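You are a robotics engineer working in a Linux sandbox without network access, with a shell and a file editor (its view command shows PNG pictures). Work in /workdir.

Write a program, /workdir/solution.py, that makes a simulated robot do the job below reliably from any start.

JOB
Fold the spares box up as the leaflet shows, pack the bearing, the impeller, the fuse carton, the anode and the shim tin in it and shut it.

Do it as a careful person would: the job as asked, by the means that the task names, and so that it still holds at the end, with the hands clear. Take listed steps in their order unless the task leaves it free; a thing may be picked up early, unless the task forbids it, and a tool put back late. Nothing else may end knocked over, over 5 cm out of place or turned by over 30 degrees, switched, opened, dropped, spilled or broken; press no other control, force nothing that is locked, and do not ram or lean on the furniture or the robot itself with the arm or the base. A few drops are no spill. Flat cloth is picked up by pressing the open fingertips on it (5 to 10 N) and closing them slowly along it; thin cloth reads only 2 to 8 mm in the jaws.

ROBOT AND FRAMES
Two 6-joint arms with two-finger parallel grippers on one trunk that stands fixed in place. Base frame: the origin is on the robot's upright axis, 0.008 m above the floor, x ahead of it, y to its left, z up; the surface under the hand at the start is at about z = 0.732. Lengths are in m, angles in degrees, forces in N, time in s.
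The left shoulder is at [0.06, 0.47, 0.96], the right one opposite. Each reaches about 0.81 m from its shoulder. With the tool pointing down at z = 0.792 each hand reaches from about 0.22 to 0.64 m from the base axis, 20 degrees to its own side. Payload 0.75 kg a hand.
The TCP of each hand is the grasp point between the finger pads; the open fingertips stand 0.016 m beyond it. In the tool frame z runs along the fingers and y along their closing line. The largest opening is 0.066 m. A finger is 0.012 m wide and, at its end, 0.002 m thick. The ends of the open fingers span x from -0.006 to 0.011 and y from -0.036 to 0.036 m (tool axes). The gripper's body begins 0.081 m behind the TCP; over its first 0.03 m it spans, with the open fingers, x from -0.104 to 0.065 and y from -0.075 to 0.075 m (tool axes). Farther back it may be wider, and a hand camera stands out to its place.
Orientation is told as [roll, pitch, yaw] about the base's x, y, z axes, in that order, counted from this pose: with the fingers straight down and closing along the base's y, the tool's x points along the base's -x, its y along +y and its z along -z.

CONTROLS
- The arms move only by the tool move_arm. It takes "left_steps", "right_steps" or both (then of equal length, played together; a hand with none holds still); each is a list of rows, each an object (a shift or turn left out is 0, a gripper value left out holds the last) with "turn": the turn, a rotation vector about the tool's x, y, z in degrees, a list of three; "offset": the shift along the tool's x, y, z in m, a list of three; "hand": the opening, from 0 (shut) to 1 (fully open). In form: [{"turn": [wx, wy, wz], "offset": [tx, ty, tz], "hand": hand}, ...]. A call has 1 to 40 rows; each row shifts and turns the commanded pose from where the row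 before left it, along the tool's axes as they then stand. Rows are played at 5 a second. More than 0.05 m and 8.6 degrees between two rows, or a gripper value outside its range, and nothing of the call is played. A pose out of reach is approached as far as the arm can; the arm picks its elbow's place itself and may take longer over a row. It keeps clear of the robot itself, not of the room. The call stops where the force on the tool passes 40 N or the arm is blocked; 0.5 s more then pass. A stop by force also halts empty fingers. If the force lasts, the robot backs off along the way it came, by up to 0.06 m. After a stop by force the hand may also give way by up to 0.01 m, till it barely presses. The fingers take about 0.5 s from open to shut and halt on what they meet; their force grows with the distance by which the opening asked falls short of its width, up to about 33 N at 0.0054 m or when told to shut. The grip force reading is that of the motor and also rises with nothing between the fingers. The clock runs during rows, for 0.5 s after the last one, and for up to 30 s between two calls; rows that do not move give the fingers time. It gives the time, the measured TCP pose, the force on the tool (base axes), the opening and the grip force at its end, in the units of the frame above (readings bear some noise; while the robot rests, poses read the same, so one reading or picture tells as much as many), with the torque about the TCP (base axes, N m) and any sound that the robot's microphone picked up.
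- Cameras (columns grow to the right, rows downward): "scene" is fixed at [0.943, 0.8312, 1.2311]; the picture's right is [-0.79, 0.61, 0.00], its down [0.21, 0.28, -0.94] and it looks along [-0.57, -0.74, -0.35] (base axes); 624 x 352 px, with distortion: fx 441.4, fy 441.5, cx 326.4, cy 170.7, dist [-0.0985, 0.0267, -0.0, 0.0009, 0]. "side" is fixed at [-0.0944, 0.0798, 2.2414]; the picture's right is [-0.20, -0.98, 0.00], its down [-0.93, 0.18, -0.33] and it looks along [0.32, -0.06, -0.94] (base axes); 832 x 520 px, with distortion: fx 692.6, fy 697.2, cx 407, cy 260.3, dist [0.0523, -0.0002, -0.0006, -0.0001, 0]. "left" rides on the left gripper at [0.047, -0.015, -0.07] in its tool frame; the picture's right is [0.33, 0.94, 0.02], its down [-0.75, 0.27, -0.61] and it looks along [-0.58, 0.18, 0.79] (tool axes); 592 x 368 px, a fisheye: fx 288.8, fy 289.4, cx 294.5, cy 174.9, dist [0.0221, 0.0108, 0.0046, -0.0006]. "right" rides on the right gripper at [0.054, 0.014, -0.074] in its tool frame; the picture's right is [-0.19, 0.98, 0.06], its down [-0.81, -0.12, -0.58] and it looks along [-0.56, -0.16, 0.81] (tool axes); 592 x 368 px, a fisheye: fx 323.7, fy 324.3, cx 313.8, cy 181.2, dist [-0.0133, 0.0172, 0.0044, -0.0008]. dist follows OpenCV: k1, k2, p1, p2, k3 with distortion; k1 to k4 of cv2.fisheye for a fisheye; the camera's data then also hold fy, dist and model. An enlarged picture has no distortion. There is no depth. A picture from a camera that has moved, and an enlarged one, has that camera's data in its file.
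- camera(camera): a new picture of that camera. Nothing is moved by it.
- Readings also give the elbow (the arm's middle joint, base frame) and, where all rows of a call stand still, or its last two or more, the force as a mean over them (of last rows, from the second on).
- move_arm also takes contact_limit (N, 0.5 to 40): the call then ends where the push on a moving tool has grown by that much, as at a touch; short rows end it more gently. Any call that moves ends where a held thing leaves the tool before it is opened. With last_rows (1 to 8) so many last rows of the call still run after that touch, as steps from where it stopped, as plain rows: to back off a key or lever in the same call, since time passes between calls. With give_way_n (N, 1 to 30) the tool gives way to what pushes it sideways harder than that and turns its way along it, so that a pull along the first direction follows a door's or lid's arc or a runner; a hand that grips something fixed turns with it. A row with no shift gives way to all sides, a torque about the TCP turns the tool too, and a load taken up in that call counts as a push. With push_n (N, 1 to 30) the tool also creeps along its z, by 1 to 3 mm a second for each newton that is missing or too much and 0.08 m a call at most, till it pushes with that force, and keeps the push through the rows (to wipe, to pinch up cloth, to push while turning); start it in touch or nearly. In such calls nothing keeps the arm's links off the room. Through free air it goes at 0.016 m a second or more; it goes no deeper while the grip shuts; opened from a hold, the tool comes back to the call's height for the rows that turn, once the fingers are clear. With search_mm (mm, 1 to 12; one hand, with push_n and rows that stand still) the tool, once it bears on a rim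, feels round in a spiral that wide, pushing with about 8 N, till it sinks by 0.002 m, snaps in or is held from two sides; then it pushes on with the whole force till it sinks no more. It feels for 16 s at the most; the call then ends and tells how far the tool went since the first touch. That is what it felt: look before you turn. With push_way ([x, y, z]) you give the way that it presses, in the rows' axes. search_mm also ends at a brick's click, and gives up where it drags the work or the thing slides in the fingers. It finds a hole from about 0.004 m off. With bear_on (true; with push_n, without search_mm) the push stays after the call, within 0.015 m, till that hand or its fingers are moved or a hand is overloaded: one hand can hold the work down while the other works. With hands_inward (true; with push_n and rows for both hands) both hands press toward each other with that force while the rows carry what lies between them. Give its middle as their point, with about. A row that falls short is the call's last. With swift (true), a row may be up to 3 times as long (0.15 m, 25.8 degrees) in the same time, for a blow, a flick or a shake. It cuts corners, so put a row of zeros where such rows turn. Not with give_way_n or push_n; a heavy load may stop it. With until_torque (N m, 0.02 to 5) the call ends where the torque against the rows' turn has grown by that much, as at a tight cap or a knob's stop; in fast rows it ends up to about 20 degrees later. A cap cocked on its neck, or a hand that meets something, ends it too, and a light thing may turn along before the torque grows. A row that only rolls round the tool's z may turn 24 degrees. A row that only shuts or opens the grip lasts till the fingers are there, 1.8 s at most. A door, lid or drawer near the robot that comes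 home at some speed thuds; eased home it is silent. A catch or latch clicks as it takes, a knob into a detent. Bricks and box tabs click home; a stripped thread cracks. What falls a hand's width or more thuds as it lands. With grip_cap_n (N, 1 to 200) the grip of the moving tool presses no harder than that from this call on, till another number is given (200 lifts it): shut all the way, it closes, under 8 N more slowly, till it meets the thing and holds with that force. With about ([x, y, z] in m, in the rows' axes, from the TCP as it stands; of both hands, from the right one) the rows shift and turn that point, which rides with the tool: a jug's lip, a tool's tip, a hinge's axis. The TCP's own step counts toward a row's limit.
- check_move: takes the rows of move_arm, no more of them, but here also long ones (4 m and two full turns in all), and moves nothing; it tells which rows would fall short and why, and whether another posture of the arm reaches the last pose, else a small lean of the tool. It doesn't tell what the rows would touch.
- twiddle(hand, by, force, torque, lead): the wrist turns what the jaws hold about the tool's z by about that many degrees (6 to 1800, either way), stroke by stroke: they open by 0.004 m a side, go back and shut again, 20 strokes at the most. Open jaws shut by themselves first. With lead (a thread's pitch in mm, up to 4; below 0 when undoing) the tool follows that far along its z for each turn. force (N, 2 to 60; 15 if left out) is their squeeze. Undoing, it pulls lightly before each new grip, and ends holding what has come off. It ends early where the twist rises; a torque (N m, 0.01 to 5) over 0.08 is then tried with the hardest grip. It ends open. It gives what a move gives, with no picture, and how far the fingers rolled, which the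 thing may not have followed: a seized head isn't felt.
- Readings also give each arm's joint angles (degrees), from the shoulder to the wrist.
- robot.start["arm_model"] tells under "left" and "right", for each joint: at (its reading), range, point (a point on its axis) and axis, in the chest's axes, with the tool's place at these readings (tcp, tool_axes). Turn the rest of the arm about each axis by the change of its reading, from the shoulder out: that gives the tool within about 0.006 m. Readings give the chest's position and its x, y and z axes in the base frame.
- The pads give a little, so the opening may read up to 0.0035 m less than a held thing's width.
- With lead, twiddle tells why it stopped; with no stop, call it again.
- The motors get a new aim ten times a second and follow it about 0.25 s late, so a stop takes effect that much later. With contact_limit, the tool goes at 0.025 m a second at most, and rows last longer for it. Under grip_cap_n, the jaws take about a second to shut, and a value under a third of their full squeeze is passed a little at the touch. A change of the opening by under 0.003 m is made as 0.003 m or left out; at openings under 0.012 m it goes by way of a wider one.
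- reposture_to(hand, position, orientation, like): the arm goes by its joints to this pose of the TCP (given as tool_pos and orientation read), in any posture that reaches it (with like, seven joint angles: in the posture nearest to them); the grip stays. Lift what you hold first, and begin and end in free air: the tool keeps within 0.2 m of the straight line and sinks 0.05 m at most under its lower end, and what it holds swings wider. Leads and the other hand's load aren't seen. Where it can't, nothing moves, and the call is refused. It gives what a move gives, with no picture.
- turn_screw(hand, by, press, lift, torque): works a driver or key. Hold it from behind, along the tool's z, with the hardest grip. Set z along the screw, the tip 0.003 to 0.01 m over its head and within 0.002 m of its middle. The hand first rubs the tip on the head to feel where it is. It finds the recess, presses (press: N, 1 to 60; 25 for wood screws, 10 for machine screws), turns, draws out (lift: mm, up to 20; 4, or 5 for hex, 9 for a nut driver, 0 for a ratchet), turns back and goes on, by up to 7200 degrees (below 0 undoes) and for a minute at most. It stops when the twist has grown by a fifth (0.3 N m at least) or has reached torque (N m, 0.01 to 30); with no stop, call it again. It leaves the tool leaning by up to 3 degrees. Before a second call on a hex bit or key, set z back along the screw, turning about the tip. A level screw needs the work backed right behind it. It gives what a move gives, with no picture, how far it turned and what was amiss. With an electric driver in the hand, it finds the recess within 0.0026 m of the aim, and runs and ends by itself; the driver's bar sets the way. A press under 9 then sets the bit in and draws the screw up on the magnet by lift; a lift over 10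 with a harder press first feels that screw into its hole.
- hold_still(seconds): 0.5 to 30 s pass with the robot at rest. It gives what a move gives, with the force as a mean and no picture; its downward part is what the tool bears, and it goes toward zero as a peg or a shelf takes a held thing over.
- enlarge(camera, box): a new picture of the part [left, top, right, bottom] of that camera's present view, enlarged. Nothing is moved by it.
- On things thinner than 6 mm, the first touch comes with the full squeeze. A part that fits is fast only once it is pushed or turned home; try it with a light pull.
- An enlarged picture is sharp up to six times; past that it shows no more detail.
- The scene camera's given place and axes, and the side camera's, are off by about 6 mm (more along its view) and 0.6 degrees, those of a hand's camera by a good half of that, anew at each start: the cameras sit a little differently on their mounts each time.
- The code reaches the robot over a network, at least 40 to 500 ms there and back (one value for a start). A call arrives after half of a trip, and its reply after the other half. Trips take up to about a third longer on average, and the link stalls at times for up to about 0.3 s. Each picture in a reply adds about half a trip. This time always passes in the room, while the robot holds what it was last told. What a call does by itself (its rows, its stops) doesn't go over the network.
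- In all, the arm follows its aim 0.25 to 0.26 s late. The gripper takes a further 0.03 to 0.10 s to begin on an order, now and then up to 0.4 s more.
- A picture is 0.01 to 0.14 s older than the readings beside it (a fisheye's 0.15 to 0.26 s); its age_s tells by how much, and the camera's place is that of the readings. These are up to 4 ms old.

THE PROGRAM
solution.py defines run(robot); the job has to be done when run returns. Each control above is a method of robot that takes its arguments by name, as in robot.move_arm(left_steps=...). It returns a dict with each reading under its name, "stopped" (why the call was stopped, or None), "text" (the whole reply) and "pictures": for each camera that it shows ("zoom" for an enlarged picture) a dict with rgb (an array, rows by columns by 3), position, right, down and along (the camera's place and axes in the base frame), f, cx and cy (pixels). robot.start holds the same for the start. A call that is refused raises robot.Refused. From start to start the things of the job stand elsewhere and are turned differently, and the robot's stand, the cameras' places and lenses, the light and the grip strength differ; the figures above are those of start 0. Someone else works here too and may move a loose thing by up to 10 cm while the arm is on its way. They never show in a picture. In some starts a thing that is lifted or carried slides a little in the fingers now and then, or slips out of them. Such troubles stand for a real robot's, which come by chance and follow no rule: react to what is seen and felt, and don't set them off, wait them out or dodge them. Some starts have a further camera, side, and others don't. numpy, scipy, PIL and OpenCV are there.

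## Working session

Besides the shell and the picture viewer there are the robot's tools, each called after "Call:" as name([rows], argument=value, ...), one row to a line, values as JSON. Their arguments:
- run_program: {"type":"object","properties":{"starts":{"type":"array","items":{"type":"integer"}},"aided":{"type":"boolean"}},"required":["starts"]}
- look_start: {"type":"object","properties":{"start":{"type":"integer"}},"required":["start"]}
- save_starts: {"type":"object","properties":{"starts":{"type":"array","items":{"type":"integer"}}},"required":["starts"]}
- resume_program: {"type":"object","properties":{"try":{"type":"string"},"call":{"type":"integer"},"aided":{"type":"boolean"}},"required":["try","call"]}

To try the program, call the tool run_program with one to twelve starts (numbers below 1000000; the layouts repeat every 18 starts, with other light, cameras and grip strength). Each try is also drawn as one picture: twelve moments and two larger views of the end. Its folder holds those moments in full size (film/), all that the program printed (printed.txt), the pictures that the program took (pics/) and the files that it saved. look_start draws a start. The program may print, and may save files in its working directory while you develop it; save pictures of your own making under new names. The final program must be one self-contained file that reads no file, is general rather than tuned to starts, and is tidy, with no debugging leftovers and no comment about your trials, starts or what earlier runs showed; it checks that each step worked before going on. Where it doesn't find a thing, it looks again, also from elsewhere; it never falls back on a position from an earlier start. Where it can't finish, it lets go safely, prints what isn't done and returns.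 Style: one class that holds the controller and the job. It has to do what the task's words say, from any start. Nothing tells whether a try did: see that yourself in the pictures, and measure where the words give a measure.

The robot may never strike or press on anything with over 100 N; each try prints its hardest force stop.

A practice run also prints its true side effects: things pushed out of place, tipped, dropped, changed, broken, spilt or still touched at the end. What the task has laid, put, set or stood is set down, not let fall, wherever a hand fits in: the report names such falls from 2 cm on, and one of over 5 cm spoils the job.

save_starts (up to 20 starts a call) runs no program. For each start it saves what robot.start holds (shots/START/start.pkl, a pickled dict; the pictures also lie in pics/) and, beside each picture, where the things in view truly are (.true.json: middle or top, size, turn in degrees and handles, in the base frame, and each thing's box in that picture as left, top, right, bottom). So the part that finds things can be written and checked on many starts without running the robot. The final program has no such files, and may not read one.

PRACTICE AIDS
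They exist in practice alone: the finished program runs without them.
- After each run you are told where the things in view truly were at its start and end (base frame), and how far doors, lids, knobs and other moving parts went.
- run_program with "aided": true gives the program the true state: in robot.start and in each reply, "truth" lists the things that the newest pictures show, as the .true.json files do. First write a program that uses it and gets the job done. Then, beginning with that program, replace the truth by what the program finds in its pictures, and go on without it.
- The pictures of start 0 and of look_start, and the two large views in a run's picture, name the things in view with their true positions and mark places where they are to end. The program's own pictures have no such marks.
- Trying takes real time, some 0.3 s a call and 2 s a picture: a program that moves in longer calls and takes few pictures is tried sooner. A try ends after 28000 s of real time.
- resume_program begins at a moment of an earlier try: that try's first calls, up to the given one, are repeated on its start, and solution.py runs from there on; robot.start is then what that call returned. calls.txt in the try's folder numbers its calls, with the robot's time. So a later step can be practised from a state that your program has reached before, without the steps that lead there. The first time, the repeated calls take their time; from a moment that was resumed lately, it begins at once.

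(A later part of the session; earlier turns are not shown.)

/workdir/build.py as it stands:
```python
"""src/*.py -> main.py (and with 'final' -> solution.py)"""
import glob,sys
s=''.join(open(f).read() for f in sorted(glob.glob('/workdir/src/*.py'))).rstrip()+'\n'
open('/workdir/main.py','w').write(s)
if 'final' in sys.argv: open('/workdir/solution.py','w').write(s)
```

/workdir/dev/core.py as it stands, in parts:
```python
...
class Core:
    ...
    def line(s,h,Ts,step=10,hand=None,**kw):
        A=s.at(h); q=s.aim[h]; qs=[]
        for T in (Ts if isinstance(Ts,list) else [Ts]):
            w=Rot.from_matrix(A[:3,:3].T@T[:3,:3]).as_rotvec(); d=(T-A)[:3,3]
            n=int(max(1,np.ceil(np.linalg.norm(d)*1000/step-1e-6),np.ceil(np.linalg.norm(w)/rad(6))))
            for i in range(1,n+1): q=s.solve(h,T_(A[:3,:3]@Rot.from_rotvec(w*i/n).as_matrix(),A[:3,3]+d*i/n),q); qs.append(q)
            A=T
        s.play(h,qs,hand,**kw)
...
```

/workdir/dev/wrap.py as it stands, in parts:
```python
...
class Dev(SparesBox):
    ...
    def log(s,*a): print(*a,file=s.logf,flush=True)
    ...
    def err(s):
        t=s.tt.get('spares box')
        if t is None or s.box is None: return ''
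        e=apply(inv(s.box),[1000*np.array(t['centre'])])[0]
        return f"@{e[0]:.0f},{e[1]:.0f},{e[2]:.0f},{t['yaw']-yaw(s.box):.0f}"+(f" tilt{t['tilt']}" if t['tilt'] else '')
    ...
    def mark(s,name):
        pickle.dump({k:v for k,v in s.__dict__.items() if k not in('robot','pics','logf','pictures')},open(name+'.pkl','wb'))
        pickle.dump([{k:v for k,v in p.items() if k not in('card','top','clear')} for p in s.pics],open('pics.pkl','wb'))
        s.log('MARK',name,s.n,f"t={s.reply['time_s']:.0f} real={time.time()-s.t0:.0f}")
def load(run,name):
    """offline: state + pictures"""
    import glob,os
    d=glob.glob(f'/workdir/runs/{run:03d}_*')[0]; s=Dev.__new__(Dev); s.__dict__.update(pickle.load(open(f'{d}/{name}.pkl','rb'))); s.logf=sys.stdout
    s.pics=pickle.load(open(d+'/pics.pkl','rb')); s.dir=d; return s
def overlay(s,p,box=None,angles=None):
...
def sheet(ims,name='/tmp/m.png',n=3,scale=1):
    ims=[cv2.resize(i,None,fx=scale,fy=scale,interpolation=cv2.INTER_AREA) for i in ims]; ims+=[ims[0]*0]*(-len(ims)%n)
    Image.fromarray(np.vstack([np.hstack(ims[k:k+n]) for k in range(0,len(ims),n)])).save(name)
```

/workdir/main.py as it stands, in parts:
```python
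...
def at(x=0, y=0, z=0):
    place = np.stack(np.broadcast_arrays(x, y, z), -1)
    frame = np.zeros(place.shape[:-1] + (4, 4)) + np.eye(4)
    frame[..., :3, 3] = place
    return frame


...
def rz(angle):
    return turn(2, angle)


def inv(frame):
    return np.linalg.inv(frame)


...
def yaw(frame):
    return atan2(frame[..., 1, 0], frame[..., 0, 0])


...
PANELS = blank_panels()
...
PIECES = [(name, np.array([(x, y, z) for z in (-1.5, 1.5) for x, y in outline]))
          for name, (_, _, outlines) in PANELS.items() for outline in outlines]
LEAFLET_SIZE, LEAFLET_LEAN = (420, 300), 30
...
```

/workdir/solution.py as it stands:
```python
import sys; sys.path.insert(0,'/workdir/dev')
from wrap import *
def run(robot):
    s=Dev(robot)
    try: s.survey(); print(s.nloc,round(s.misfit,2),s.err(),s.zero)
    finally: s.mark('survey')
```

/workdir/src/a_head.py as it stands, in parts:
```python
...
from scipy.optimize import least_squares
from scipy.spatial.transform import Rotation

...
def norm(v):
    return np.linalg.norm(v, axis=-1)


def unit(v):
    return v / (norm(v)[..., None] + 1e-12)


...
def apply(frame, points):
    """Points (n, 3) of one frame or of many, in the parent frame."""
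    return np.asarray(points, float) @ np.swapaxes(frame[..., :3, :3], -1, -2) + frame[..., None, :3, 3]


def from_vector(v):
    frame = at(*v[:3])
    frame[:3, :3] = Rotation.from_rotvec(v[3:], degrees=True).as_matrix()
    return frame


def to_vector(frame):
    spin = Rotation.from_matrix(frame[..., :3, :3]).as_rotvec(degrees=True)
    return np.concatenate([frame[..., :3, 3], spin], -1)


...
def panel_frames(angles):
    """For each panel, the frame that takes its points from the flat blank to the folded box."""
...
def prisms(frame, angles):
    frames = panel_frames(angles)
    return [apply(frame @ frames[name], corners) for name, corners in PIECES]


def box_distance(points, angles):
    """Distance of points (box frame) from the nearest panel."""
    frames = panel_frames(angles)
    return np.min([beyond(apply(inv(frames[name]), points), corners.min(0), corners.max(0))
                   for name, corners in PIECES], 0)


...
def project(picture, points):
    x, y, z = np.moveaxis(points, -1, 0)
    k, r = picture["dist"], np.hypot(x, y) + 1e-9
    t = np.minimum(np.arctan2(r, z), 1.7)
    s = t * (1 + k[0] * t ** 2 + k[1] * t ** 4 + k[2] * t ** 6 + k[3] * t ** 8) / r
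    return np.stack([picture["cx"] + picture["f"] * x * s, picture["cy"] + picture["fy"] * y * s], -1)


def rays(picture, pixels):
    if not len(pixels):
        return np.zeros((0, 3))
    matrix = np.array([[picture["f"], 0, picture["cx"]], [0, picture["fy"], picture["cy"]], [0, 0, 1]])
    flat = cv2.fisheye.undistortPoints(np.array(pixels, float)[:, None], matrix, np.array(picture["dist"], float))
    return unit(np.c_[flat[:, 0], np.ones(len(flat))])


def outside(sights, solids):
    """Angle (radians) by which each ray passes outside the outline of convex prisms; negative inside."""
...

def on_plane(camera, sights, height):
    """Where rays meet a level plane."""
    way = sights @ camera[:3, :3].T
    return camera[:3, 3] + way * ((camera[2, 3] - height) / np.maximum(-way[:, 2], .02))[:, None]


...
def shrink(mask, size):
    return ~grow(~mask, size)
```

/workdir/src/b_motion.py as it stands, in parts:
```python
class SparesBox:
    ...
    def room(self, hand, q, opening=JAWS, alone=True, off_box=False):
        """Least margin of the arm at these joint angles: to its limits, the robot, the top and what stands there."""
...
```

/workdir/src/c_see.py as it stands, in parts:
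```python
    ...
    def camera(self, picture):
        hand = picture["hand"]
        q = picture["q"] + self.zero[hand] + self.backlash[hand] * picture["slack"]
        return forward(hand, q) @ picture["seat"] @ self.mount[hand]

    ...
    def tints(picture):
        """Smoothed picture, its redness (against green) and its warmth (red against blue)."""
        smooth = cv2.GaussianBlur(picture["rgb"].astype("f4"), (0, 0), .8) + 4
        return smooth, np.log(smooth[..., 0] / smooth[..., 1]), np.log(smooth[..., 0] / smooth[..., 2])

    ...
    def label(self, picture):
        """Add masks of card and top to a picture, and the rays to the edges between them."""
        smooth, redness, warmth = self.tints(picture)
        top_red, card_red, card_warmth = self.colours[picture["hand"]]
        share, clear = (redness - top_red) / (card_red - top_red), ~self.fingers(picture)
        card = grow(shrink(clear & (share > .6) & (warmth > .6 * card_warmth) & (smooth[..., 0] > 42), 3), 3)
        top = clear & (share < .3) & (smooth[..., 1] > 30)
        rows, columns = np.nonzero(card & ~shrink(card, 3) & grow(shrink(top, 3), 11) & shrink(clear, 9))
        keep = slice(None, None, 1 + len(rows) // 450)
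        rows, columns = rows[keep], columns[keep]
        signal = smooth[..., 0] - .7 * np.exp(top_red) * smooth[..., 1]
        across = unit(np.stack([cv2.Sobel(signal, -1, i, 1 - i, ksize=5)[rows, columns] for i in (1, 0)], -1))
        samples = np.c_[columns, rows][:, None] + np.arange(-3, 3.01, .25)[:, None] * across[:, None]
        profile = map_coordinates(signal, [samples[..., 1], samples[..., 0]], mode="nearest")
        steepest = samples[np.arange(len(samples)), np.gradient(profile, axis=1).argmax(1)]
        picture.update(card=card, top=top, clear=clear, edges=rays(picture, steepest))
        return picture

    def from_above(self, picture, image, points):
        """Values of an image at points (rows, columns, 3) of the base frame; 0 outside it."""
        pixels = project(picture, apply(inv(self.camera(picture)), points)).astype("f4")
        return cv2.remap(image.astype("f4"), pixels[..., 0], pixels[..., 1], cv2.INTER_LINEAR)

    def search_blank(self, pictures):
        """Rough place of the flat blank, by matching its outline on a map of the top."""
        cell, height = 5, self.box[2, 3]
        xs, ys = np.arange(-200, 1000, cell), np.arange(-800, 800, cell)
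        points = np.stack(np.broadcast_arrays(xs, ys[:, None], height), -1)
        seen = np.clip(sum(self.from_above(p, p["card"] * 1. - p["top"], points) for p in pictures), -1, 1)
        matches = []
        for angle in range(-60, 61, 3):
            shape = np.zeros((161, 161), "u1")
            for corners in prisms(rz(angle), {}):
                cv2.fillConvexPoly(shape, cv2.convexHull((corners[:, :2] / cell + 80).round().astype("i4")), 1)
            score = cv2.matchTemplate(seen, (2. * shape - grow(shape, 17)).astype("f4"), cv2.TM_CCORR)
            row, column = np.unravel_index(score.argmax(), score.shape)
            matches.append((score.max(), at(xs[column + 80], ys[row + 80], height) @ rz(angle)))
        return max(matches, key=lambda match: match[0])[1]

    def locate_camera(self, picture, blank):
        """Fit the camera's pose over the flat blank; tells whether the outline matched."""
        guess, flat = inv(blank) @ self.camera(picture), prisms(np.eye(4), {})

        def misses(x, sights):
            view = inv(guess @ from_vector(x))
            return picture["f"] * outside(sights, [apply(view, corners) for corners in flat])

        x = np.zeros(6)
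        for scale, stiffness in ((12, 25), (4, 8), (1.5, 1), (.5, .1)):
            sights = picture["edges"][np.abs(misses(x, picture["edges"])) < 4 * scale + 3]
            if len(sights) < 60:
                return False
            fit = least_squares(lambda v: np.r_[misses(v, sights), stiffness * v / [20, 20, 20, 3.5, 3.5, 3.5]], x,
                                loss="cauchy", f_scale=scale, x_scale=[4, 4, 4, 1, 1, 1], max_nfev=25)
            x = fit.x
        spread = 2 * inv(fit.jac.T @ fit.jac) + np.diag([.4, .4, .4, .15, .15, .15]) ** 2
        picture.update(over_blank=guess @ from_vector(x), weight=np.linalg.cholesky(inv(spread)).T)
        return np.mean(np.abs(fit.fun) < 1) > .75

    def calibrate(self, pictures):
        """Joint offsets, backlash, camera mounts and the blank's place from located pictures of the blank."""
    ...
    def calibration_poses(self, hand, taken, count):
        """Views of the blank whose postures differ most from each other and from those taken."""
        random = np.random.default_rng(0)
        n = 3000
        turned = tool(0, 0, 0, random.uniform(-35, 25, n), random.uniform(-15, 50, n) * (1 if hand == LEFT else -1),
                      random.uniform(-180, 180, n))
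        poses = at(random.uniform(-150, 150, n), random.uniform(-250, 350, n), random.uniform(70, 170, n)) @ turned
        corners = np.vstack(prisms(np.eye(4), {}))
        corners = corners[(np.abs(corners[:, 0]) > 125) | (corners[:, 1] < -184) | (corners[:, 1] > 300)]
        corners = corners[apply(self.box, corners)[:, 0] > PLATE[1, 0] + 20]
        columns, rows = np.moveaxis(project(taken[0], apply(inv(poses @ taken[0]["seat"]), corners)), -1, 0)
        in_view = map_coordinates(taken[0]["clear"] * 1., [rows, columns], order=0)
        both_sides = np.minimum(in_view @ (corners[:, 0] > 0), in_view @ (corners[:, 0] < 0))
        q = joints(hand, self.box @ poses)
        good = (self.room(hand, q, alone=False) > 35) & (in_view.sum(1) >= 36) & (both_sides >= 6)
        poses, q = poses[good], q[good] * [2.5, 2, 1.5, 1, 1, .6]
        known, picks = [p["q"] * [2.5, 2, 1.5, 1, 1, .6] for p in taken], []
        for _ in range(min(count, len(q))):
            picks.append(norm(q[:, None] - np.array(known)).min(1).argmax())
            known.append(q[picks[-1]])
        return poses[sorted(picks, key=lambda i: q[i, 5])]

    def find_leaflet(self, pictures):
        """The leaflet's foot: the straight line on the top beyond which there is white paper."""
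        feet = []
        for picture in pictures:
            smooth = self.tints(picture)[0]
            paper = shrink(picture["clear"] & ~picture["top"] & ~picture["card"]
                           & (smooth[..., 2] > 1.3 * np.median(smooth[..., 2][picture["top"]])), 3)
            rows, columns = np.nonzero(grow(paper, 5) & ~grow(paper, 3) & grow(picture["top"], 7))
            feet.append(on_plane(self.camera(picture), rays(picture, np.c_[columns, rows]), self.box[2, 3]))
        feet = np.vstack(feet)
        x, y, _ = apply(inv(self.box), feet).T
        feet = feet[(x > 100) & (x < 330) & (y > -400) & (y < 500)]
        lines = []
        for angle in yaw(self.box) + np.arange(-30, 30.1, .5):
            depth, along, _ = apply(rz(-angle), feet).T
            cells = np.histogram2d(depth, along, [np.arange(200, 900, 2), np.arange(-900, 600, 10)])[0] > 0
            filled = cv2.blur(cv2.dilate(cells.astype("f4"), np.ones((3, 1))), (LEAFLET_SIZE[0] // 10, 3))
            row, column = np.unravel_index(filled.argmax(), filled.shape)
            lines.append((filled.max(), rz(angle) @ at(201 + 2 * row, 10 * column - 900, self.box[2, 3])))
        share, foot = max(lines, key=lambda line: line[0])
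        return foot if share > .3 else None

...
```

Call:
run_program(starts=[0,8,14,3], aided=true)

```text
start 0: the program ran to its end; ended at 146 s after 58 calls; force stops 0; side effects: none; picture: runs/052_start0/film.png
truly, at the start (base frame, m): spares box middle [0.324, -0.24, 0.734], turned 0.0 degrees; bearing middle [0.648, 0.09, 0.743], turned 98.0 degrees; spares box inside top [0.324, -0.239, 0.735], turned 0.0 degrees; impeller middle [0.565, -0.542, 0.743], turned -150.0 degrees; fuse carton middle [0.34, -0.56, 0.742], turned -85.0 degrees; anode middle [0.478, -0.434, 0.742], turned 122.0 degrees; shim tin middle [0.453, 0.301, 0.742], turned -106.0 degrees; spares box wall top middle [0.325, -0.375, 0.734], turned to -0.0 degrees (shut 90.0, open 0.0); spares box inner wall middle [0.325, -0.402, 0.734], turned to -0.0 degrees (shut 90.0, open 0.0); spares box front wall middle [0.325, -0.347, 0.734], turned to -0.0 degrees (shut 90.0, open 0.0); spares box left front ear middle [0.204, -0.349, 0.734], turned to -0.0 degrees (shut 90.0, open 0.0); spares box left side middle [0.203, -0.241, 0.734], turned to 0.0 degrees (shut 90.0, open 0.0); spares box right front ear middle [0.446, -0.347, 0.734], turned to -0.0 degrees (shut 90.0, open 0.0); spares box right side middle [0.445, -0.24, 0.734], turned to 0.0 degrees (shut 90.0, open 0.0); spares box back wall middle [0.323, -0.134, 0.734], turned to -0.0 degrees (shut 90.0, open 0.0); spares box left back ear middle [0.202, -0.136, 0.734], turned to 0.0 degrees (shut 90.0, open 0.0)
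truly, at the end (base frame, m): spares box middle [0.324, -0.24, 0.734], turned 0.0 degrees; bearing middle [0.648, 0.09, 0.743], turned 98.0 degrees; spares box inside top [0.324, -0.239, 0.735], turned 0.0 degrees; impeller middle [0.565, -0.542, 0.743], turned -150.0 degrees; fuse carton middle [0.34, -0.56, 0.742], turned -85.0 degrees; anode middle [0.478, -0.434, 0.742], turned 122.0 degrees; shim tin middle [0.453, 0.301, 0.742], turned -106.0 degrees; spares box inner wall middle [0.325, -0.402, 0.734], turned to -0.0 degrees (shut 90.0, open 0.0); spares box wall top middle [0.325, -0.375, 0.734], turned to -0.0 degrees (shut 90.0, open 0.0); spares box front wall middle [0.325, -0.347, 0.734], turned to -0.0 degrees (shut 90.0, open 0.0); spares box left front ear middle [0.204, -0.349, 0.734], turned to -0.0 degrees (shut 90.0, open 0.0); spares box right front ear middle [0.446, -0.347, 0.734], turned to -0.0 degrees (shut 90.0, open 0.0); spares box left side middle [0.203, -0.241, 0.734], turned to 0.0 degrees (shut 90.0, open 0.0); spares box right side middle [0.445, -0.24, 0.734], turned to 0.0 degrees (shut 90.0, open 0.0); spares box back wall middle [0.323, -0.134, 0.734], turned to -0.0 degrees (shut 90.0, open 0.0); spares box left back ear middle [0.202, -0.136, 0.734], turned to 0.0 degrees (shut 90.0, open 0.0)
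truly, parts that move: spares box wall top turns from 90 (shut) to 0 (open) degrees: -0 at the start, -0 to -0 on the way, -0 at the end; spares box inner wall turns from 90 (shut) to 0 (open) degrees: -0 at the start, -0 to -0 on the way, -0 at the end; spares box front wall turns from 90 (shut) to 0 (open) degrees: -0 at the start, -0 to -0 on the way, -0 at the end; spares box left front ear turns from 90 (shut) to 0 (open) degrees: -0 at the start, -0 to -0 on the way, -0 at the end; spares box left side turns from 90 (shut) to 0 (open) degrees: 0 at the start, 0 to 0 on the way, 0 at the end; spares box right front ear turns from 90 (shut) to 0 (open) degrees: -0 at the start, -0 to -0 on the way, -0 at the end; spares box right side turns from 90 (shut) to 0 (open) degrees: 0 at the start, 0 to 0 on the way, 0 at the end; spares box back wall turns from 90 (shut) to 0 (open) degrees: -0 at the start, -0 to -0 on the way, -0 at the end
14 0.45 @5,7,-1,1 {'left': array([-0.2,  0.6, -0.3, -1.4, -2.1, -1.8]), 'right': array([-0.4, -0.1,  0.2, -2.3,  2.3, -0.9])}

start 8: the program ran to its end; ended at 86 s after 36 calls; force stops 0; side effects: none; picture: runs/052_start8/film.png
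truly, at the start (base frame, m): spares box middle [0.253, -0.146, 0.743], turned -4.0 degrees; bearing middle [0.284, -0.447, 0.752], turned 117.0 degrees; spares box inside top [0.253, -0.144, 0.745], turned -4.0 degrees; impeller middle [0.387, 0.228, 0.752], turned 144.0 degrees; fuse carton middle [0.586, 0.069, 0.752], turned 133.0 degrees; anode middle [0.372, -0.484, 0.751], turned 162.0 degrees; shim tin middle [0.352, -0.605, 0.752], turned -105.0 degrees; spares box back wall middle [0.261, -0.04, 0.743], turned to -0.0 degrees (shut 90.0, open 0.0); spares box right back ear middle [0.381, -0.049, 0.743], turned to 0.0 degrees (shut 90.0, open 0.0); spares box lid middle [0.268, 0.061, 0.743], turned to 0.0 degrees (shut 90.0, open 0.0); spares box right lid wing middle [0.379, 0.056, 0.743], turned to 0.0 degrees (shut 90.0, open 0.0); spares box right side middle [0.374, -0.154, 0.743], turned to 0.0 degrees (shut 90.0, open 0.0); spares box left back ear middle [0.14, -0.032, 0.743], turned to 0.0 degrees (shut 90.0, open 0.0); spares box left lid wing middle [0.158, 0.072, 0.743], turned to 0.0 degrees (shut 90.0, open 0.0); spares box inner wall middle [0.242, -0.307, 0.743], turned to -0.0 degrees (shut 90.0, open 0.0); spares box left side middle [0.132, -0.137, 0.743], turned to 0.0 degrees (shut 90.0, open 0.0)
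truly, at the end (base frame, m): spares box middle [0.253, -0.146, 0.743], turned -4.0 degrees; bearing middle [0.284, -0.447, 0.752], turned 117.0 degrees; spares box inside top [0.253, -0.144, 0.745], turned -4.0 degrees; impeller middle [0.387, 0.228, 0.752], turned 144.0 degrees; fuse carton middle [0.586, 0.069, 0.752], turned 133.0 degrees; anode middle [0.372, -0.484, 0.751], turned 162.0 degrees; shim tin middle [0.352, -0.605, 0.752], turned -105.0 degrees; spares box inner wall middle [0.242, -0.307, 0.743], turned to -0.0 degrees (shut 90.0, open 0.0); spares box wall top middle [0.244, -0.28, 0.743], turned to -0.0 degrees (shut 90.0, open 0.0); spares box right front ear middle [0.367, -0.261, 0.743], turned to -0.0 degrees (shut 90.0, open 0.0); spares box front wall middle [0.246, -0.252, 0.743], turned to -0.0 degrees (shut 90.0, open 0.0); leaflet middle [0.541, -0.245, 0.874], turned -101.0 degrees; spares box lid flap middle [0.275, 0.157, 0.743], turned to 0.0 degrees (shut 90.0, open 0.0); spares box right side middle [0.374, -0.154, 0.743], turned to 0.0 degrees (shut 90.0, open 0.0); spares box left side middle [0.132, -0.137, 0.743], turned to 0.0 degrees (shut 90.0, open 0.0); spares box lid middle [0.268, 0.061, 0.743], turned to 0.0 degrees (shut 90.0, open 0.0)
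truly, parts that move: spares box back wall turns from 90 (shut) to 0 (open) degrees: -0 at the start, -0 to -0 on the way, -0 at the end; spares box right back ear turns from 90 (shut) to 0 (open) degrees: 0 at the start, 0 to 0 on the way, 0 at the end; spares box lid turns from 90 (shut) to 0 (open) degrees: 0 at the start, 0 to 0 on the way, 0 at the end; spares box right lid wing turns from 90 (shut) to 0 (open) degrees: 0 at the start, 0 to 0 on the way, 0 at the end; spares box right side turns from 90 (shut) to 0 (open) degrees: 0 at the start, 0 to 0 on the way, 0 at the end; spares box left back ear turns from 90 (shut) to 0 (open) degrees: 0 at the start, 0 to 0 on the way, 0 at the end; spares box left lid wing turns from 90 (shut) to 0 (open) degrees: 0 at the start, 0 to 0 on the way, 0 at the end; spares box inner wall turns from 90 (shut) to 0 (open) degrees: -0 at the start, -0 to -0 on the way, -0 at the end
15 0.39 @4,2,2,0 {'left': array([-1. ,  1.1, -0.6,  2.4,  0.3, -1.2]), 'right': array([-0.8, -0.4,  0.9,  1. ,  0.4, -2.4])}

start 14: the program ran to its end; ended at 173 s after 57 calls; force stops 0; side effects: none; picture: runs/052_start14/film.png
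truly, at the start (base frame, m): spares box middle [0.351, -0.215, 0.739], turned 31.0 degrees; bearing middle [0.356, 0.142, 0.748], turned 124.0 degrees; spares box inside top [0.35, -0.213, 0.74], turned 31.0 degrees; impeller middle [0.533, -0.561, 0.748], turned 11.0 degrees; fuse carton middle [0.428, -0.506, 0.747], turned -129.0 degrees; anode middle [0.505, -0.468, 0.747], turned -39.0 degrees; shim tin middle [0.299, 0.193, 0.748], turned -72.0 degrees; spares box lid middle [0.245, -0.037, 0.739], turned to -0.0 degrees (shut 90.0, open 0.0); spares box right lid wing middle [0.339, 0.023, 0.739], turned to 0.0 degrees (shut 90.0, open 0.0); spares box lid flap middle [0.196, 0.046, 0.739], turned to 0.0 degrees (shut 90.0, open 0.0); spares box back wall middle [0.297, -0.123, 0.739], turned to -0.0 degrees (shut 90.0, open 0.0); spares box right back ear middle [0.401, -0.062, 0.739], turned to 0.0 degrees (shut 90.0, open 0.0); spares box left lid wing middle [0.148, -0.091, 0.739], turned to 0.0 degrees (shut 90.0, open 0.0); spares box left back ear middle [0.193, -0.186, 0.739], turned to 0.0 degrees (shut 90.0, open 0.0); spares box right side middle [0.455, -0.153, 0.739], turned to 0.0 degrees (shut 90.0, open 0.0); spares box left front ear middle [0.302, -0.369, 0.739], turned to -0.0 degrees (shut 90.0, open 0.0)
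truly, at the end (base frame, m): spares box middle [0.351, -0.215, 0.739], turned 31.0 degrees; bearing middle [0.356, 0.142, 0.748], turned 124.0 degrees; spares box inside top [0.35, -0.213, 0.74], turned 31.0 degrees; impeller middle [0.533, -0.561, 0.748], turned 11.0 degrees; fuse carton middle [0.428, -0.506, 0.747], turned -129.0 degrees; anode middle [0.505, -0.468, 0.747], turned -39.0 degrees; shim tin middle [0.299, 0.193, 0.748], turned -72.0 degrees; spares box left front ear middle [0.302, -0.369, 0.739], turned to -0.0 degrees (shut 90.0, open 0.0); spares box wall top middle [0.419, -0.33, 0.739], turned to -0.0 degrees (shut 90.0, open 0.0); spares box inner wall middle [0.433, -0.354, 0.739], turned to -0.0 degrees (shut 90.0, open 0.0); spares box front wall middle [0.405, -0.306, 0.739], turned to -0.0 degrees (shut 90.0, open 0.0); spares box left side middle [0.247, -0.277, 0.739], turned to 0.0 degrees (shut 90.0, open 0.0); spares box left back ear middle [0.193, -0.186, 0.739], turned to 0.0 degrees (shut 90.0, open 0.0); spares box right front ear middle [0.51, -0.245, 0.739], turned to -0.0 degrees (shut 90.0, open 0.0); spares box back wall middle [0.297, -0.123, 0.739], turned to -0.0 degrees (shut 90.0, open 0.0); spares box right side middle [0.455, -0.153, 0.739], turned to 0.0 degrees (shut 90.0, open 0.0)
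truly, parts that move: spares box lid turns from 90 (shut) to 0 (open) degrees: -0 at the start, -0 to -0 on the way, -0 at the end; spares box right lid wing turns from 90 (shut) to 0 (open) degrees: 0 at the start, 0 to 0 on the way, 0 at the end; spares box lid flap turns from 90 (shut) to 0 (open) degrees: 0 at the start, 0 to 0 on the way, 0 at the end; spares box back wall turns from 90 (shut) to 0 (open) degrees: -0 at the start, -0 to -0 on the way, -0 at the end; spares box right back ear turns from 90 (shut) to 0 (open) degrees: 0 at the start, 0 to 0 on the way, 0 at the end; spares box left lid wing turns from 90 (shut) to 0 (open) degrees: 0 at the start, 0 to 0 on the way, 0 at the end; spares box left back ear turns from 90 (shut) to 0 (open) degrees: 0 at the start, 0 to 0 on the way, 0 at the end; spares box right side turns from 90 (shut) to 0 (open) degrees: 0 at the start, 0 to 0 on the way, 0 at the end
23 0.39 @3,1,-1,1 {'left': array([-0.8, -0. , -0.2,  0.8, -0.7, -2.6]), 'right': array([-0.4,  0.3, -0.4, -0.7,  1.7,  2.6])}

start 3: the program ran to its end; ended at 155 s after 57 calls; force stops 0; side effects: none; picture: runs/052_start3/film.png
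truly, at the start (base frame, m): spares box middle [0.415, 0.009, 0.735], turned 35.0 degrees; bearing middle [0.433, 0.349, 0.744], turned 124.0 degrees; spares box inside top [0.414, 0.011, 0.737], turned 35.0 degrees; impeller middle [0.564, -0.253, 0.744], turned -74.0 degrees; fuse carton middle [0.646, -0.128, 0.744], turned 37.0 degrees; anode middle [0.257, 0.433, 0.743], turned -125.0 degrees; shim tin middle [0.657, -0.245, 0.744], turned -173.0 degrees; spares box right lid wing middle [0.383, 0.245, 0.735], turned to 0.0 degrees (shut 90.0, open 0.0); spares box lid middle [0.294, 0.178, 0.735], turned to 0.0 degrees (shut 90.0, open 0.0); spares box right back ear middle [0.452, 0.166, 0.735], turned to 0.0 degrees (shut 90.0, open 0.0); spares box back wall middle [0.353, 0.096, 0.735], turned to -0.0 degrees (shut 90.0, open 0.0); spares box lid flap middle [0.238, 0.257, 0.735], turned to 0.0 degrees (shut 90.0, open 0.0); spares box right side middle [0.513, 0.08, 0.735], turned to 0.0 degrees (shut 90.0, open 0.0); spares box left lid wing middle [0.202, 0.116, 0.735], turned to 0.0 degrees (shut 90.0, open 0.0); leaflet middle [0.653, 0.119, 0.867], turned -53.0 degrees; spares box left back ear middle [0.255, 0.025, 0.735], turned to 0.0 degrees (shut 90.0, open 0.0)
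truly, at the end (base frame, m): spares box middle [0.415, 0.009, 0.735], turned 35.0 degrees; bearing middle [0.433, 0.349, 0.744], turned 124.0 degrees; spares box inside top [0.414, 0.011, 0.737], turned 35.0 degrees; impeller middle [0.564, -0.253, 0.744], turned -74.0 degrees; fuse carton middle [0.646, -0.128, 0.744], turned 37.0 degrees; anode middle [0.257, 0.433, 0.743], turned -125.0 degrees; shim tin middle [0.657, -0.245, 0.744], turned -173.0 degrees; spares box lid flap middle [0.238, 0.257, 0.735], turned to 0.0 degrees (shut 90.0, open 0.0); spares box right lid wing middle [0.383, 0.245, 0.735], turned to 0.0 degrees (shut 90.0, open 0.0); spares box lid middle [0.294, 0.178, 0.735], turned to 0.0 degrees (shut 90.0, open 0.0); spares box left front ear middle [0.378, -0.148, 0.735], turned to -0.0 degrees (shut 90.0, open 0.0); spares box right back ear middle [0.452, 0.166, 0.735], turned to 0.0 degrees (shut 90.0, open 0.0); spares box left lid wing middle [0.202, 0.116, 0.735], turned to 0.0 degrees (shut 90.0, open 0.0); spares box back wall middle [0.353, 0.096, 0.735], turned to -0.0 degrees (shut 90.0, open 0.0); spares box left side middle [0.316, -0.061, 0.735], turned to 0.0 degrees (shut 90.0, open 0.0)
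truly, parts that move: spares box right lid wing turns from 90 (shut) to 0 (open) degrees: 0 at the start, 0 to 0 on the way, 0 at the end; spares box lid turns from 90 (shut) to 0 (open) degrees: 0 at the start, 0 to 0 on the way, 0 at the end; spares box right back ear turns from 90 (shut) to 0 (open) degrees: 0 at the start, 0 to 0 on the way, 0 at the end; spares box back wall turns from 90 (shut) to 0 (open) degrees: -0 at the start, -0 to -0 on the way, -0 at the end; spares box lid flap turns from 90 (shut) to 0 (open) degrees: 0 at the start, 0 to 0 on the way, 0 at the end; spares box right side turns from 90 (shut) to 0 (open) degrees: 0 at the start, 0 to 0 on the way, 0 at the end; spares box left lid wing turns from 90 (shut) to 0 (open) degrees: 0 at the start, 0 to 0 on the way, 0 at the end; spares box left back ear turns from 90 (shut) to 0 (open) degrees: 0 at the start, 0 to 0 on the way, 0 at the end
22 0.64 @1,0,-3,-0 {'left': array([ 0.4, -0.2, -0.2, -1.1,  0.5, -1.8]), 'right': array([-0.7, -0.1,  0.2,  1.3,  0.2,  2.2])}
```

```bash
cd /workdir; tail -qn1 runs/05[2-5]*/log.txt
```

```text
MARK survey 58 t=146 real=108
MARK survey 57 t=173 real=121
MARK survey 57 t=155 real=115
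MARK survey 36 t=86 real=64
```

```bash
cd /workdir; python3 - <<'E'
s=open('dev/wrap.py').read()
s=s.replace("def load(run,name):","def load(run,k,name):").replace("{run:03d}_*","{run:03d}_start{k}")
open('dev/wrap.py','w').write(s)
E
cat > /tmp/ev.py <<'E'
import sys; sys.path.insert(0,'/workdir/dev')
from wrap import *
ims=[]
for k in(0,8,14,3):
    s=load(52,k,'survey'); out=[]; bad=0
    for p in s.pics:
        s.label(p); ok=s.locate_camera(p,s.box)
        if 'over_blank' in p:
            M=inv(p['seat']@s.mount[p['hand']]); e=(p['over_blank']@M-inv(s.box)@s.camera(p)@M)[:3,3]; out.append(f"{norm(e):.1f}"+('' if ok else '!'))
        else: out.append('-')
        if not ok and 'over_blank' in p and bad<(3 if k==0 else 1): ims.append(overlay(s,p)); bad+=1
    print(k,*out,'\n  ',s.leaflet[:2,3],yaw(s.leaflet).round(1),[to_vector(s.mount[h]) for h in HANDS],np.round(list(s.colours.values()),2).tolist())
sheet(ims[:6])
E
python3 /tmp/ev.py | cut -c1-260
```

```text
0 - 3.9 3.9 10.9 1.2 1.6 3.0 2.3 19.2! 2.9 22.9! 45.0! 68.0! 39.5! 31.9! 31.7! 0.5 0.7 1.3 1.1 42.2! 1.3 0.9 0.7 0.4 1.6 
   [ 507.1 -148.7] -9.8 [array([-0.1,  1.7,  0.9, -0. ,  0.1,  0.1]), array([ 4. ,  1.7,  6.7, -0.1, -0.1, -0.2])] [[-0.09000000357627869, 0.10999999940395355, 0.3499999940395355], [-0.09000000357627869, 0.23000000417232513, 0.6800000071525574]]
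8 23.5 1.6 1.0 3.7 - 3.0 1.0 1.5 1.1 1.3 0.6 3.4 1.3 0.2 1.2 3.0 
   [ 439.5 -236.3] -12.0 [array([ 0.8,  1.1,  6.7, -0.3, -0.1, -0.1]), array([ 0.5, -1.8,  2.5, -0. ,  0. , -0. ])] [[-0.10000000149011612, 0.23999999463558197, 0.5600000023841858], [-0.09000000357627869, 0.25999999046325684, 0.6000000238418579]]
14 - 4.1 1.7 20.1 2.7 2.2 0.9 3.5 40.5! 1.8 0.9 0.8 2.3 1.9 0.6 0.5 1.4 0.8 0.6 0.1 1.0 1.5 0.3 1.1 0.8 1.0 
   [ 523.  -141.5] 4.3 [array([ 1.4,  1.9,  1.8, -0.3, -0. , -0.1]), array([-2.4, -4.9,  8. ,  0. , -0.2, -0.1])] [[-0.1899999976158142, 0.17000000178813934, 0.4699999988079071], [-0.2199999988079071, 0.1599999964237213, 0.47999998927116394]]
3 4.8 2.3 3.1 3.5 3.8 2.9 1.4 2.0 9.0! 0.4 32.2! 0.2 77.8! 30.5! 0.7 3.6 1.0 2.3 1.9 1.3 1.3 2.0 2.0 2.0 6.9 0.8 
   [588.6  51. ] 35.5 [array([ 4.6,  2.4, -2. , -0.7,  0.4,  0.2]), array([ 0.7, -2.9,  2.8, -0. ,  0. ,  0.1])] [[-0.25, 0.07999999821186066, 0.36000001430511475], [-0.10999999940395355, 0.17000000178813934, 0.44999998807907104]]
```

View /tmp/m.png

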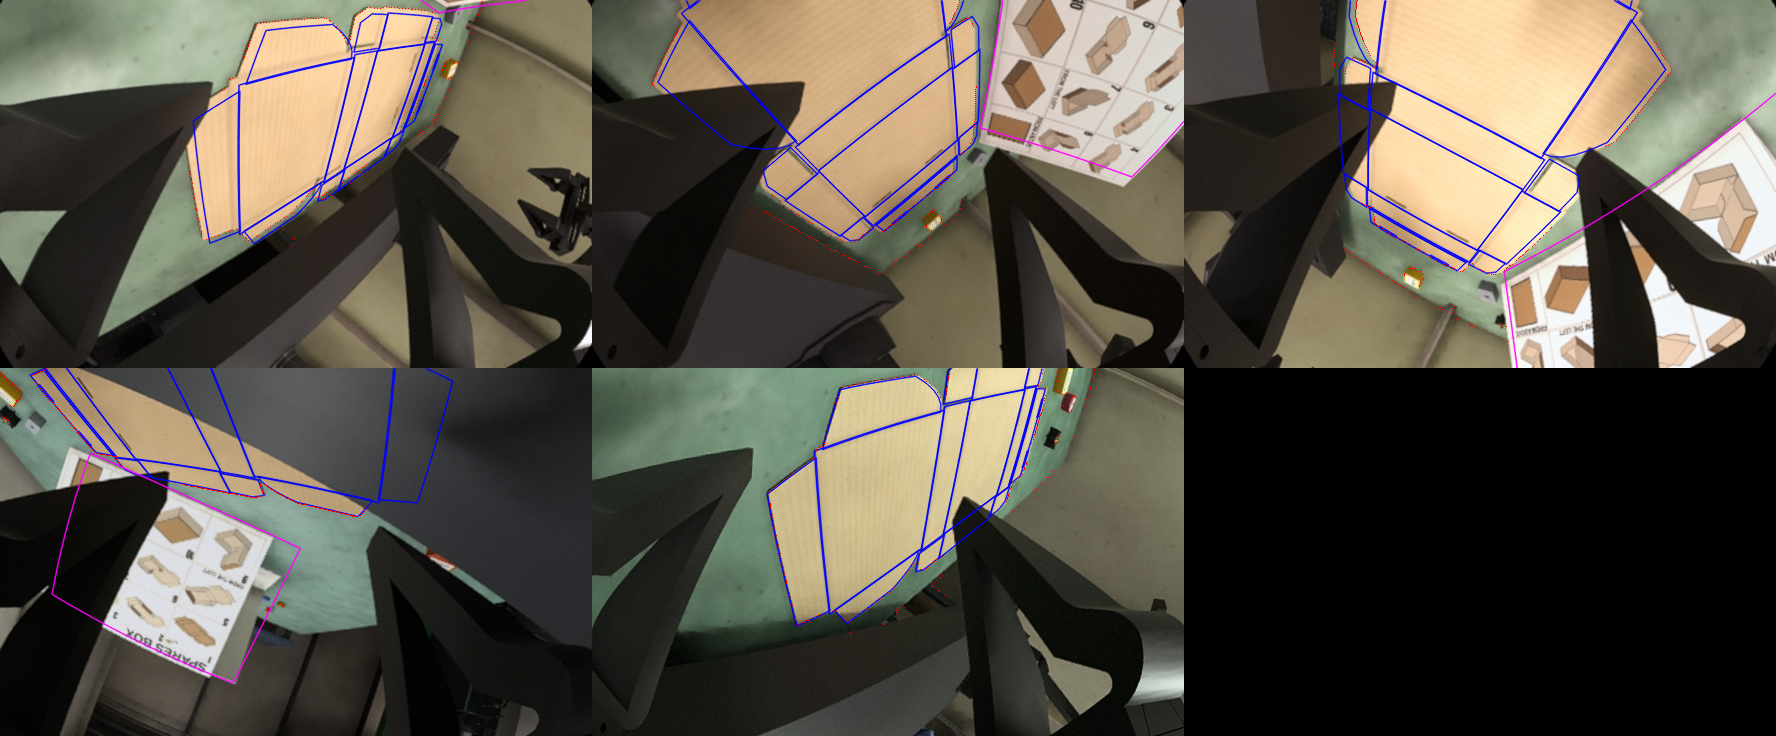

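```bash
cd /workdir; cat > dev/ed.py <<'E'
"""tiny editing helpers"""
import re
def sub(f,a,b):
    f='/workdir/src/'+f+'.py'; s=open(f).read(); assert s.count(a)==1,(s.count(a),a); open(f,'w').write(s.replace(a,b))
def meth(f,name,new):
    """replace a method (or top-level function) by name"""
    f='/workdir/src/'+f+'.py'; s=open(f).read(); m=re.search(r'^( *)def '+name+r'\(.*?(?=^ {0,4}(?:def |@|class |# ---|[A-Z_]+ = )|\Z)' if '    def '+name+'(' in s else r'^()def '+name+r'\(.*?(?=^\S|\Z)',s,re.S|re.M)
    open(f,'w').write(s[:m.start()]+(new.strip('\n')+('\n\n' if m.group(1) else '\n\n\n') if new else '')+s[m.end():])
E
cat > /tmp/e.py <<'E'
import sys; sys.path.insert(0,'/workdir/dev')
from ed import *
sub('a_head','from scipy.spatial.transform','from scipy.spatial import cKDTree\nfrom scipy.spatial.transform')
sub('a_head','def box_distance(','''def rim(corners):
    """Short stretches (n, 2, 3) along the edges of both faces of a prism."""
    lines = [np.linspace(a, b, 2 + int(norm(b - a) / 3)) for face in np.split(corners, 2)
             for a, b in zip(face, np.roll(face, 1, 0))]
    return np.vstack([np.stack([line[:-1], line[1:]], 1) for line in lines])


STRETCHES = np.vstack([rim(corners) for _, corners in PIECES])
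STRETCH_PANEL = np.concatenate([[list(PANELS).index(name)] * len(rim(corners)) for name, corners in PIECES])


def stretches(frame, angles, which=slice(None)):
    return apply((frame @ np.array(list(panel_frames(angles).values())))[STRETCH_PANEL[which]], STRETCHES[which])


def box_distance(''')
sub('a_head','def on_plane(','''def match_edges(picture, view, angles, gate):
    """Pair a picture's edge points with stretches of the box's outline that are near and face the same way."""
    ends, pixel = stretches(view, angles), 1 / picture["f"]
    index = np.tile(np.arange(len(ends)), 2)
    sights, across = unit(ends.mean(1))[index], unit(np.cross(ends[:, 0], ends[:, 1]))
    outward = np.vstack([across, -across])
    bare = outside(sights + 2 * pixel * outward, prisms(view, angles)) > 1.8 * pixel
    weight = (gate + 4) * pixel / .6
    tree = cKDTree(np.c_[sights, weight * outward][bare])
    distance, nearest = tree.query(np.c_[picture["edges"], weight * picture["outward"]])
    close = distance < (gate + 4) * pixel
    return picture["edges"][close], index[bare][nearest[close]]


def fit_outline(pictures, model, spread, gates=(30, 12, 4, 2)):
    """Fit parameters, expected within `spread` of 0, for which model(x) gives the box's views and fold angles."""
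    x = np.zeros(len(spread))
    for gate in gates:
        views, angles = model(x)
        pairs = [match_edges(picture, view, angles, gate) for picture, view in zip(pictures, views)]

        def misses(v):
            views, angles = model(v)
            parts = []
            for picture, view, (sights, which) in zip(pictures, views, pairs):
                ends = stretches(view, angles, which)
                miss = picture["f"] * (sights * unit(np.cross(ends[:, 0], ends[:, 1]))).sum(1) / (gate / 3)
                parts.append(np.sign(miss) * np.sqrt(np.log1p(miss ** 2)))
            return np.concatenate([v / spread * max(gate / 6, 1), *parts])

        fit = least_squares(misses, x, x_scale=spread, max_nfev=10, ftol=1e-3)
        x = fit.x
    return x, fit.jac[len(x):], fit.fun[len(x):]


def on_plane(''')
sub('c_see','''        picture.update(card=card, top=top, clear=clear, edges=rays(picture, steepest))
''','''        edges = rays(picture, steepest)
        picture.update(card=card, top=top, clear=clear, edges=edges, outward=unit(rays(picture, steepest - across) - edges))
''')
meth('c_see','search_blank','''
    def search(self, evidence, template, angles, cell):
        """Where a template, drawn for each angle, best matches a map of the top."""
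        xs, ys = np.arange(-200, 1000, cell), np.arange(-800, 800, cell)
        seen = evidence(np.stack(np.broadcast_arrays(xs, ys[:, None], self.box[2, 3]), -1)).astype("f4")
        half = 390 // cell
        offsets = cell * np.arange(-half, half + 1)
        drawn = template(np.stack(np.broadcast_arrays(offsets, offsets[:, None], 0), -1)).astype("f4")
        matches = []
        for angle in angles:
            turned = cv2.warpAffine(drawn, cv2.getRotationMatrix2D((half, half), -angle, 1), drawn.shape)
            score = cv2.matchTemplate(seen, turned, cv2.TM_CCORR) / np.abs(drawn).sum()
            row, column = np.unravel_index(score.argmax(), score.shape)
            matches.append((score.max(), at(xs[column + half], ys[row + half], self.box[2, 3]) @ rz(angle)))
        return max(matches, key=lambda match: match[0])

    def search_blank(self, pictures):
        def evidence(points):
            return np.clip(sum(self.from_above(p, p["card"] * 1. - p["top"], points) for p in pictures), -1, 1)

        def template(points):
            distance = box_distance(points, {})
            return 2. * (distance < 0) - (distance < 40)

        return self.search(evidence, template, range(-60, 61, 3), 5)[1]
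''')
meth('c_see','locate_camera','''
    def locate_camera(self, picture, blank):
        """Fit the camera's pose over the flat blank; tells whether the outline matched."""
        guess, spread = inv(blank) @ self.camera(picture), np.array([20, 20, 20, 4, 4, 4])
        x, slopes, misses = fit_outline([picture], lambda v: ([inv(guess @ from_vector(v))], {}), spread)
        doubt = 2 * inv(slopes.T @ slopes + np.diag(.1 / spread ** 2)) + np.diag([.4, .4, .4, .15, .15, .15]) ** 2
        picture.update(over_blank=guess @ from_vector(x), weight=np.linalg.cholesky(inv(doubt)).T)
        return len(misses) > 80 and np.mean(np.abs(misses) < 1) > .8
''')
meth('c_see','find_leaflet','''
    def find_leaflet(self, pictures):
        """The leaflet's foot: the front edge of the strip of the top that paper hides from every view."""
        def evidence(points):
            papers = []
            for p in pictures:
                blue = self.tints(p)[0][..., 2]
                papers.append(p["clear"] & ~p["top"] & ~p["card"] & (blue > 1.2 * np.median(blue[p["top"]])))
            hidden = sum(self.from_above(p, paper, points) for p, paper in zip(pictures, papers))
            bare = sum(self.from_above(p, shrink(p["top"], 3), points) for p in pictures)
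            return (hidden - 3 * bare) / (hidden + 3 * bare + .5)

        def template(points):
            depth, along = points[..., 0], np.abs(points[..., 1]) - LEAFLET_SIZE[0] / 2
            return np.where((depth > 0) & (along < 0), 1, -1) * (np.abs(depth) < 15) * (along < 40)

        score, foot = self.search(evidence, template, np.arange(-45, 60.), 3)
        return foot if score > .25 else None
''')
sub('c_see','''        good = (self.room(hand, q, alone=False) > 35) & (in_view.sum(1) >= 36) & (both_sides >= 6)
''','''        good = (self.room(hand, q, alone=False) > 30) & ((self.box @ poses @ taken[0]["seat"])[:, 0, 3] > 220)
        shown = in_view.sum(1) + 2 * np.minimum(both_sides, 8)
        good &= shown >= np.percentile(shown[good], 70)
''')
sub('c_see','random.uniform(70, 170, n)','random.uniform(50, 130, n)')
sub('c_see','random.uniform(-250, 350, n)','random.uniform(-220, 280, n)')
E
python3 /tmp/e.py; python3 build.py; cat > /tmp/ev.py <<'E'
import sys; sys.path.insert(0,'/workdir/dev')
from wrap import *
ims=[]
for k in(0,8,14,3):
    s=load(52,k,'survey'); out=[]; bad=0; t=time.time()
    s.zero={h:np.zeros(6) for h in HANDS}; s.mount={h:np.eye(4) for h in HANDS}; s.box=at(z=732); loc=[]
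    for own in(s.pics[:4],s.pics[4:8]):
        b=s.search_blank([s.label(p) for p in own]); loc+=[p for p in own if s.locate_camera(p,b)]
    s.box=b; s.calibrate(loc); L=s.find_leaflet(s.pics[:8]); n0=len(loc)
    loc+=[p for p in s.pics[8:] if s.locate_camera(s.label(p),s.box)]; s.calibrate(loc); n1=len(loc)
    ok=[s.locate_camera(p,s.box) for p in s.pics]; m=s.calibrate([p for p,o in zip(s.pics,ok) if o]); s.leaflet=s.find_leaflet(s.pics)
    for p,o in zip(s.pics,ok):
        M=inv(p['seat']@s.mount[p['hand']]); e=(p['over_blank']@M-inv(s.box)@s.camera(p)@M)[:3,3]; out.append(f"{norm(e):.1f}"+('' if o else '!'))
    T=s.tt.get('leaflet'); 
    print(k,n0,n1,round(m,2),s.err(),*out,'\n  ',s.zero,[to_vector(s.mount[h]) for h in HANDS],'\n  ',L[:2,3],yaw(L).round(),s.leaflet[:2,3],yaw(s.leaflet).round(1),T and (apply(inv(s.leaflet),[np.array(T['centre'])*1000]),T['yaw']+90,T['size']),round(time.time()-t))
E
python3 /tmp/ev.py | cut -c1-260
```

```text
0 7 25 0.58 @6,7,-2,1 0.0! 4.2 3.2 6.6 0.9 1.5 2.1 1.6 0.7 1.2 1.7 0.7 3.2 1.3 0.8 1.0 0.7 0.7 0.8 1.1 1.2 1.1 1.5 0.8 0.9 1.6 
   {'left': array([-0.4,  0. , -0.3, -1.4, -1.3, -2.4]), 'right': array([-0.2, -0. ,  0.1, -2.3,  2.4, -1. ])} [array([-1.9,  0.7,  4.8,  0.2,  0. , -0. ]), array([ 3.6,  2. ,  6.1, -0.1, -0.1, -0.2])] 
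   [ 502. -182.] -8.0 [ 502. -179.] -7.0 (array([[ 99.7,   0.2, 128.9]]), -6.0, [0.42, 0.193, 0.265]) 5
8 6 14 0.45 @4,2,1,0 4.0! 1.7 0.8 14.6 0.1! 2.2 1.0 1.7 1.1 1.1 0.6 3.1 1.2 0.2 1.2 2.2 
   {'left': array([-1. ,  0.9, -0.5,  2.4,  0.3, -1.3]), 'right': array([-0.8, -0.5,  0.7,  1.1,  0.6, -2.5])} [array([ 0.7,  1.1,  7. , -0.3, -0.1, -0.1]), array([ 0.4, -2.3,  3.1, -0. , -0. , -0.1])] 
   [ 439. -227.] -12.0 [ 442. -224.] -12.0 (array([[101.2,   0. , 132.2]]), -11.0, [0.42, 0.193, 0.265]) 3
14 7 25 0.54 @4,1,-2,1 0.3! 6.1 1.9 9.9 2.6 1.8 0.8 3.4 1.6 2.3 0.8 1.2 2.5 1.6 0.6 0.5 0.9 1.0 0.6 0.2 0.7 1.5 0.6 1.6 0.9 1.2 
   {'left': array([-0.8, -0.3,  0.1,  0.8, -0.8, -2.7]), 'right': array([-0.3,  0.3, -0.4, -0.7,  1.8,  2.6])} [array([ 1.4,  1.6,  2.5, -0.3,  0. , -0.1]), array([-2.2, -4.9,  8. ,  0. , -0.3, -0.1])] 
   [ 523. -197.] 5.0 [ 523. -188.] 5.0 (array([[100.4,   0.3, 129.3]]), 5.0, [0.42, 0.193, 0.265]) 5
3 8 26 0.78 @0,0,-3,-1 5.0 2.9 2.8 2.9 3.1 1.8 1.1 1.3 2.2 0.4 3.2 0.4 1.1 0.9 0.8 3.4 0.9 2.3 1.9 1.1 1.4 1.2 1.5 1.6 6.2 0.5 
   {'left': array([ 0.3, -0.2, -0.2, -1. ,  0.5, -2. ]), 'right': array([-0.7, -0.1,  0.1,  1.3,  0.2,  2.1])} [array([ 4.1,  2.4, -2.5, -0.7,  0.4,  0.2]), array([ 0.2, -3.2,  2.9, -0.1,  0. ,  0.1])] 
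   [580.  61.] 37.0 [574.  64.] 37.0 (array([[ 96.2,  -3.6, 128.9]]), 37.0, [0.42, 0.193, 0.265]) 5
```

```bash
cd /workdir; cat > /tmp/ev2.py <<'E'
import sys; sys.path.insert(0,'/workdir/dev')
from wrap import *
ims=[]; S={}
for k in(0,8,14,3):
    s=load(52,k,'survey')
    for _ in range(2): s.calibrate([p for p in s.pics if s.locate_camera(s.label(p),s.box)])
    for h in HANDS:
        P=[p for p in s.pics if p['hand']==h]; p=P[0]
        im=np.mean([q['rgb'][...,1] for q in P],0)
        for g in(1,-1):
            uv=project(p,apply(inv(p['seat']@s.mount[h]),[(-5,33*g,0),(5,33*g,0),(-5,34.3*g,0)])); u,v=uv.mean(0).astype(int)
            c=cv2.resize(np.clip(im[v-20:v+20,u-20:u+20]*1.6,0,255).astype('u1'),None,fx=5,fy=5,interpolation=cv2.INTER_CUBIC); c=np.dstack([c]*3)
            for a in uv: cv2.circle(c,tuple(((a-[u-20,v-20]+.5)*5).astype(int)),2,(255,0,0),-1)
            ims.append(c)
sheet(ims,n=8)
E
python3 /tmp/ev2.py
```

```text
(no output)
```

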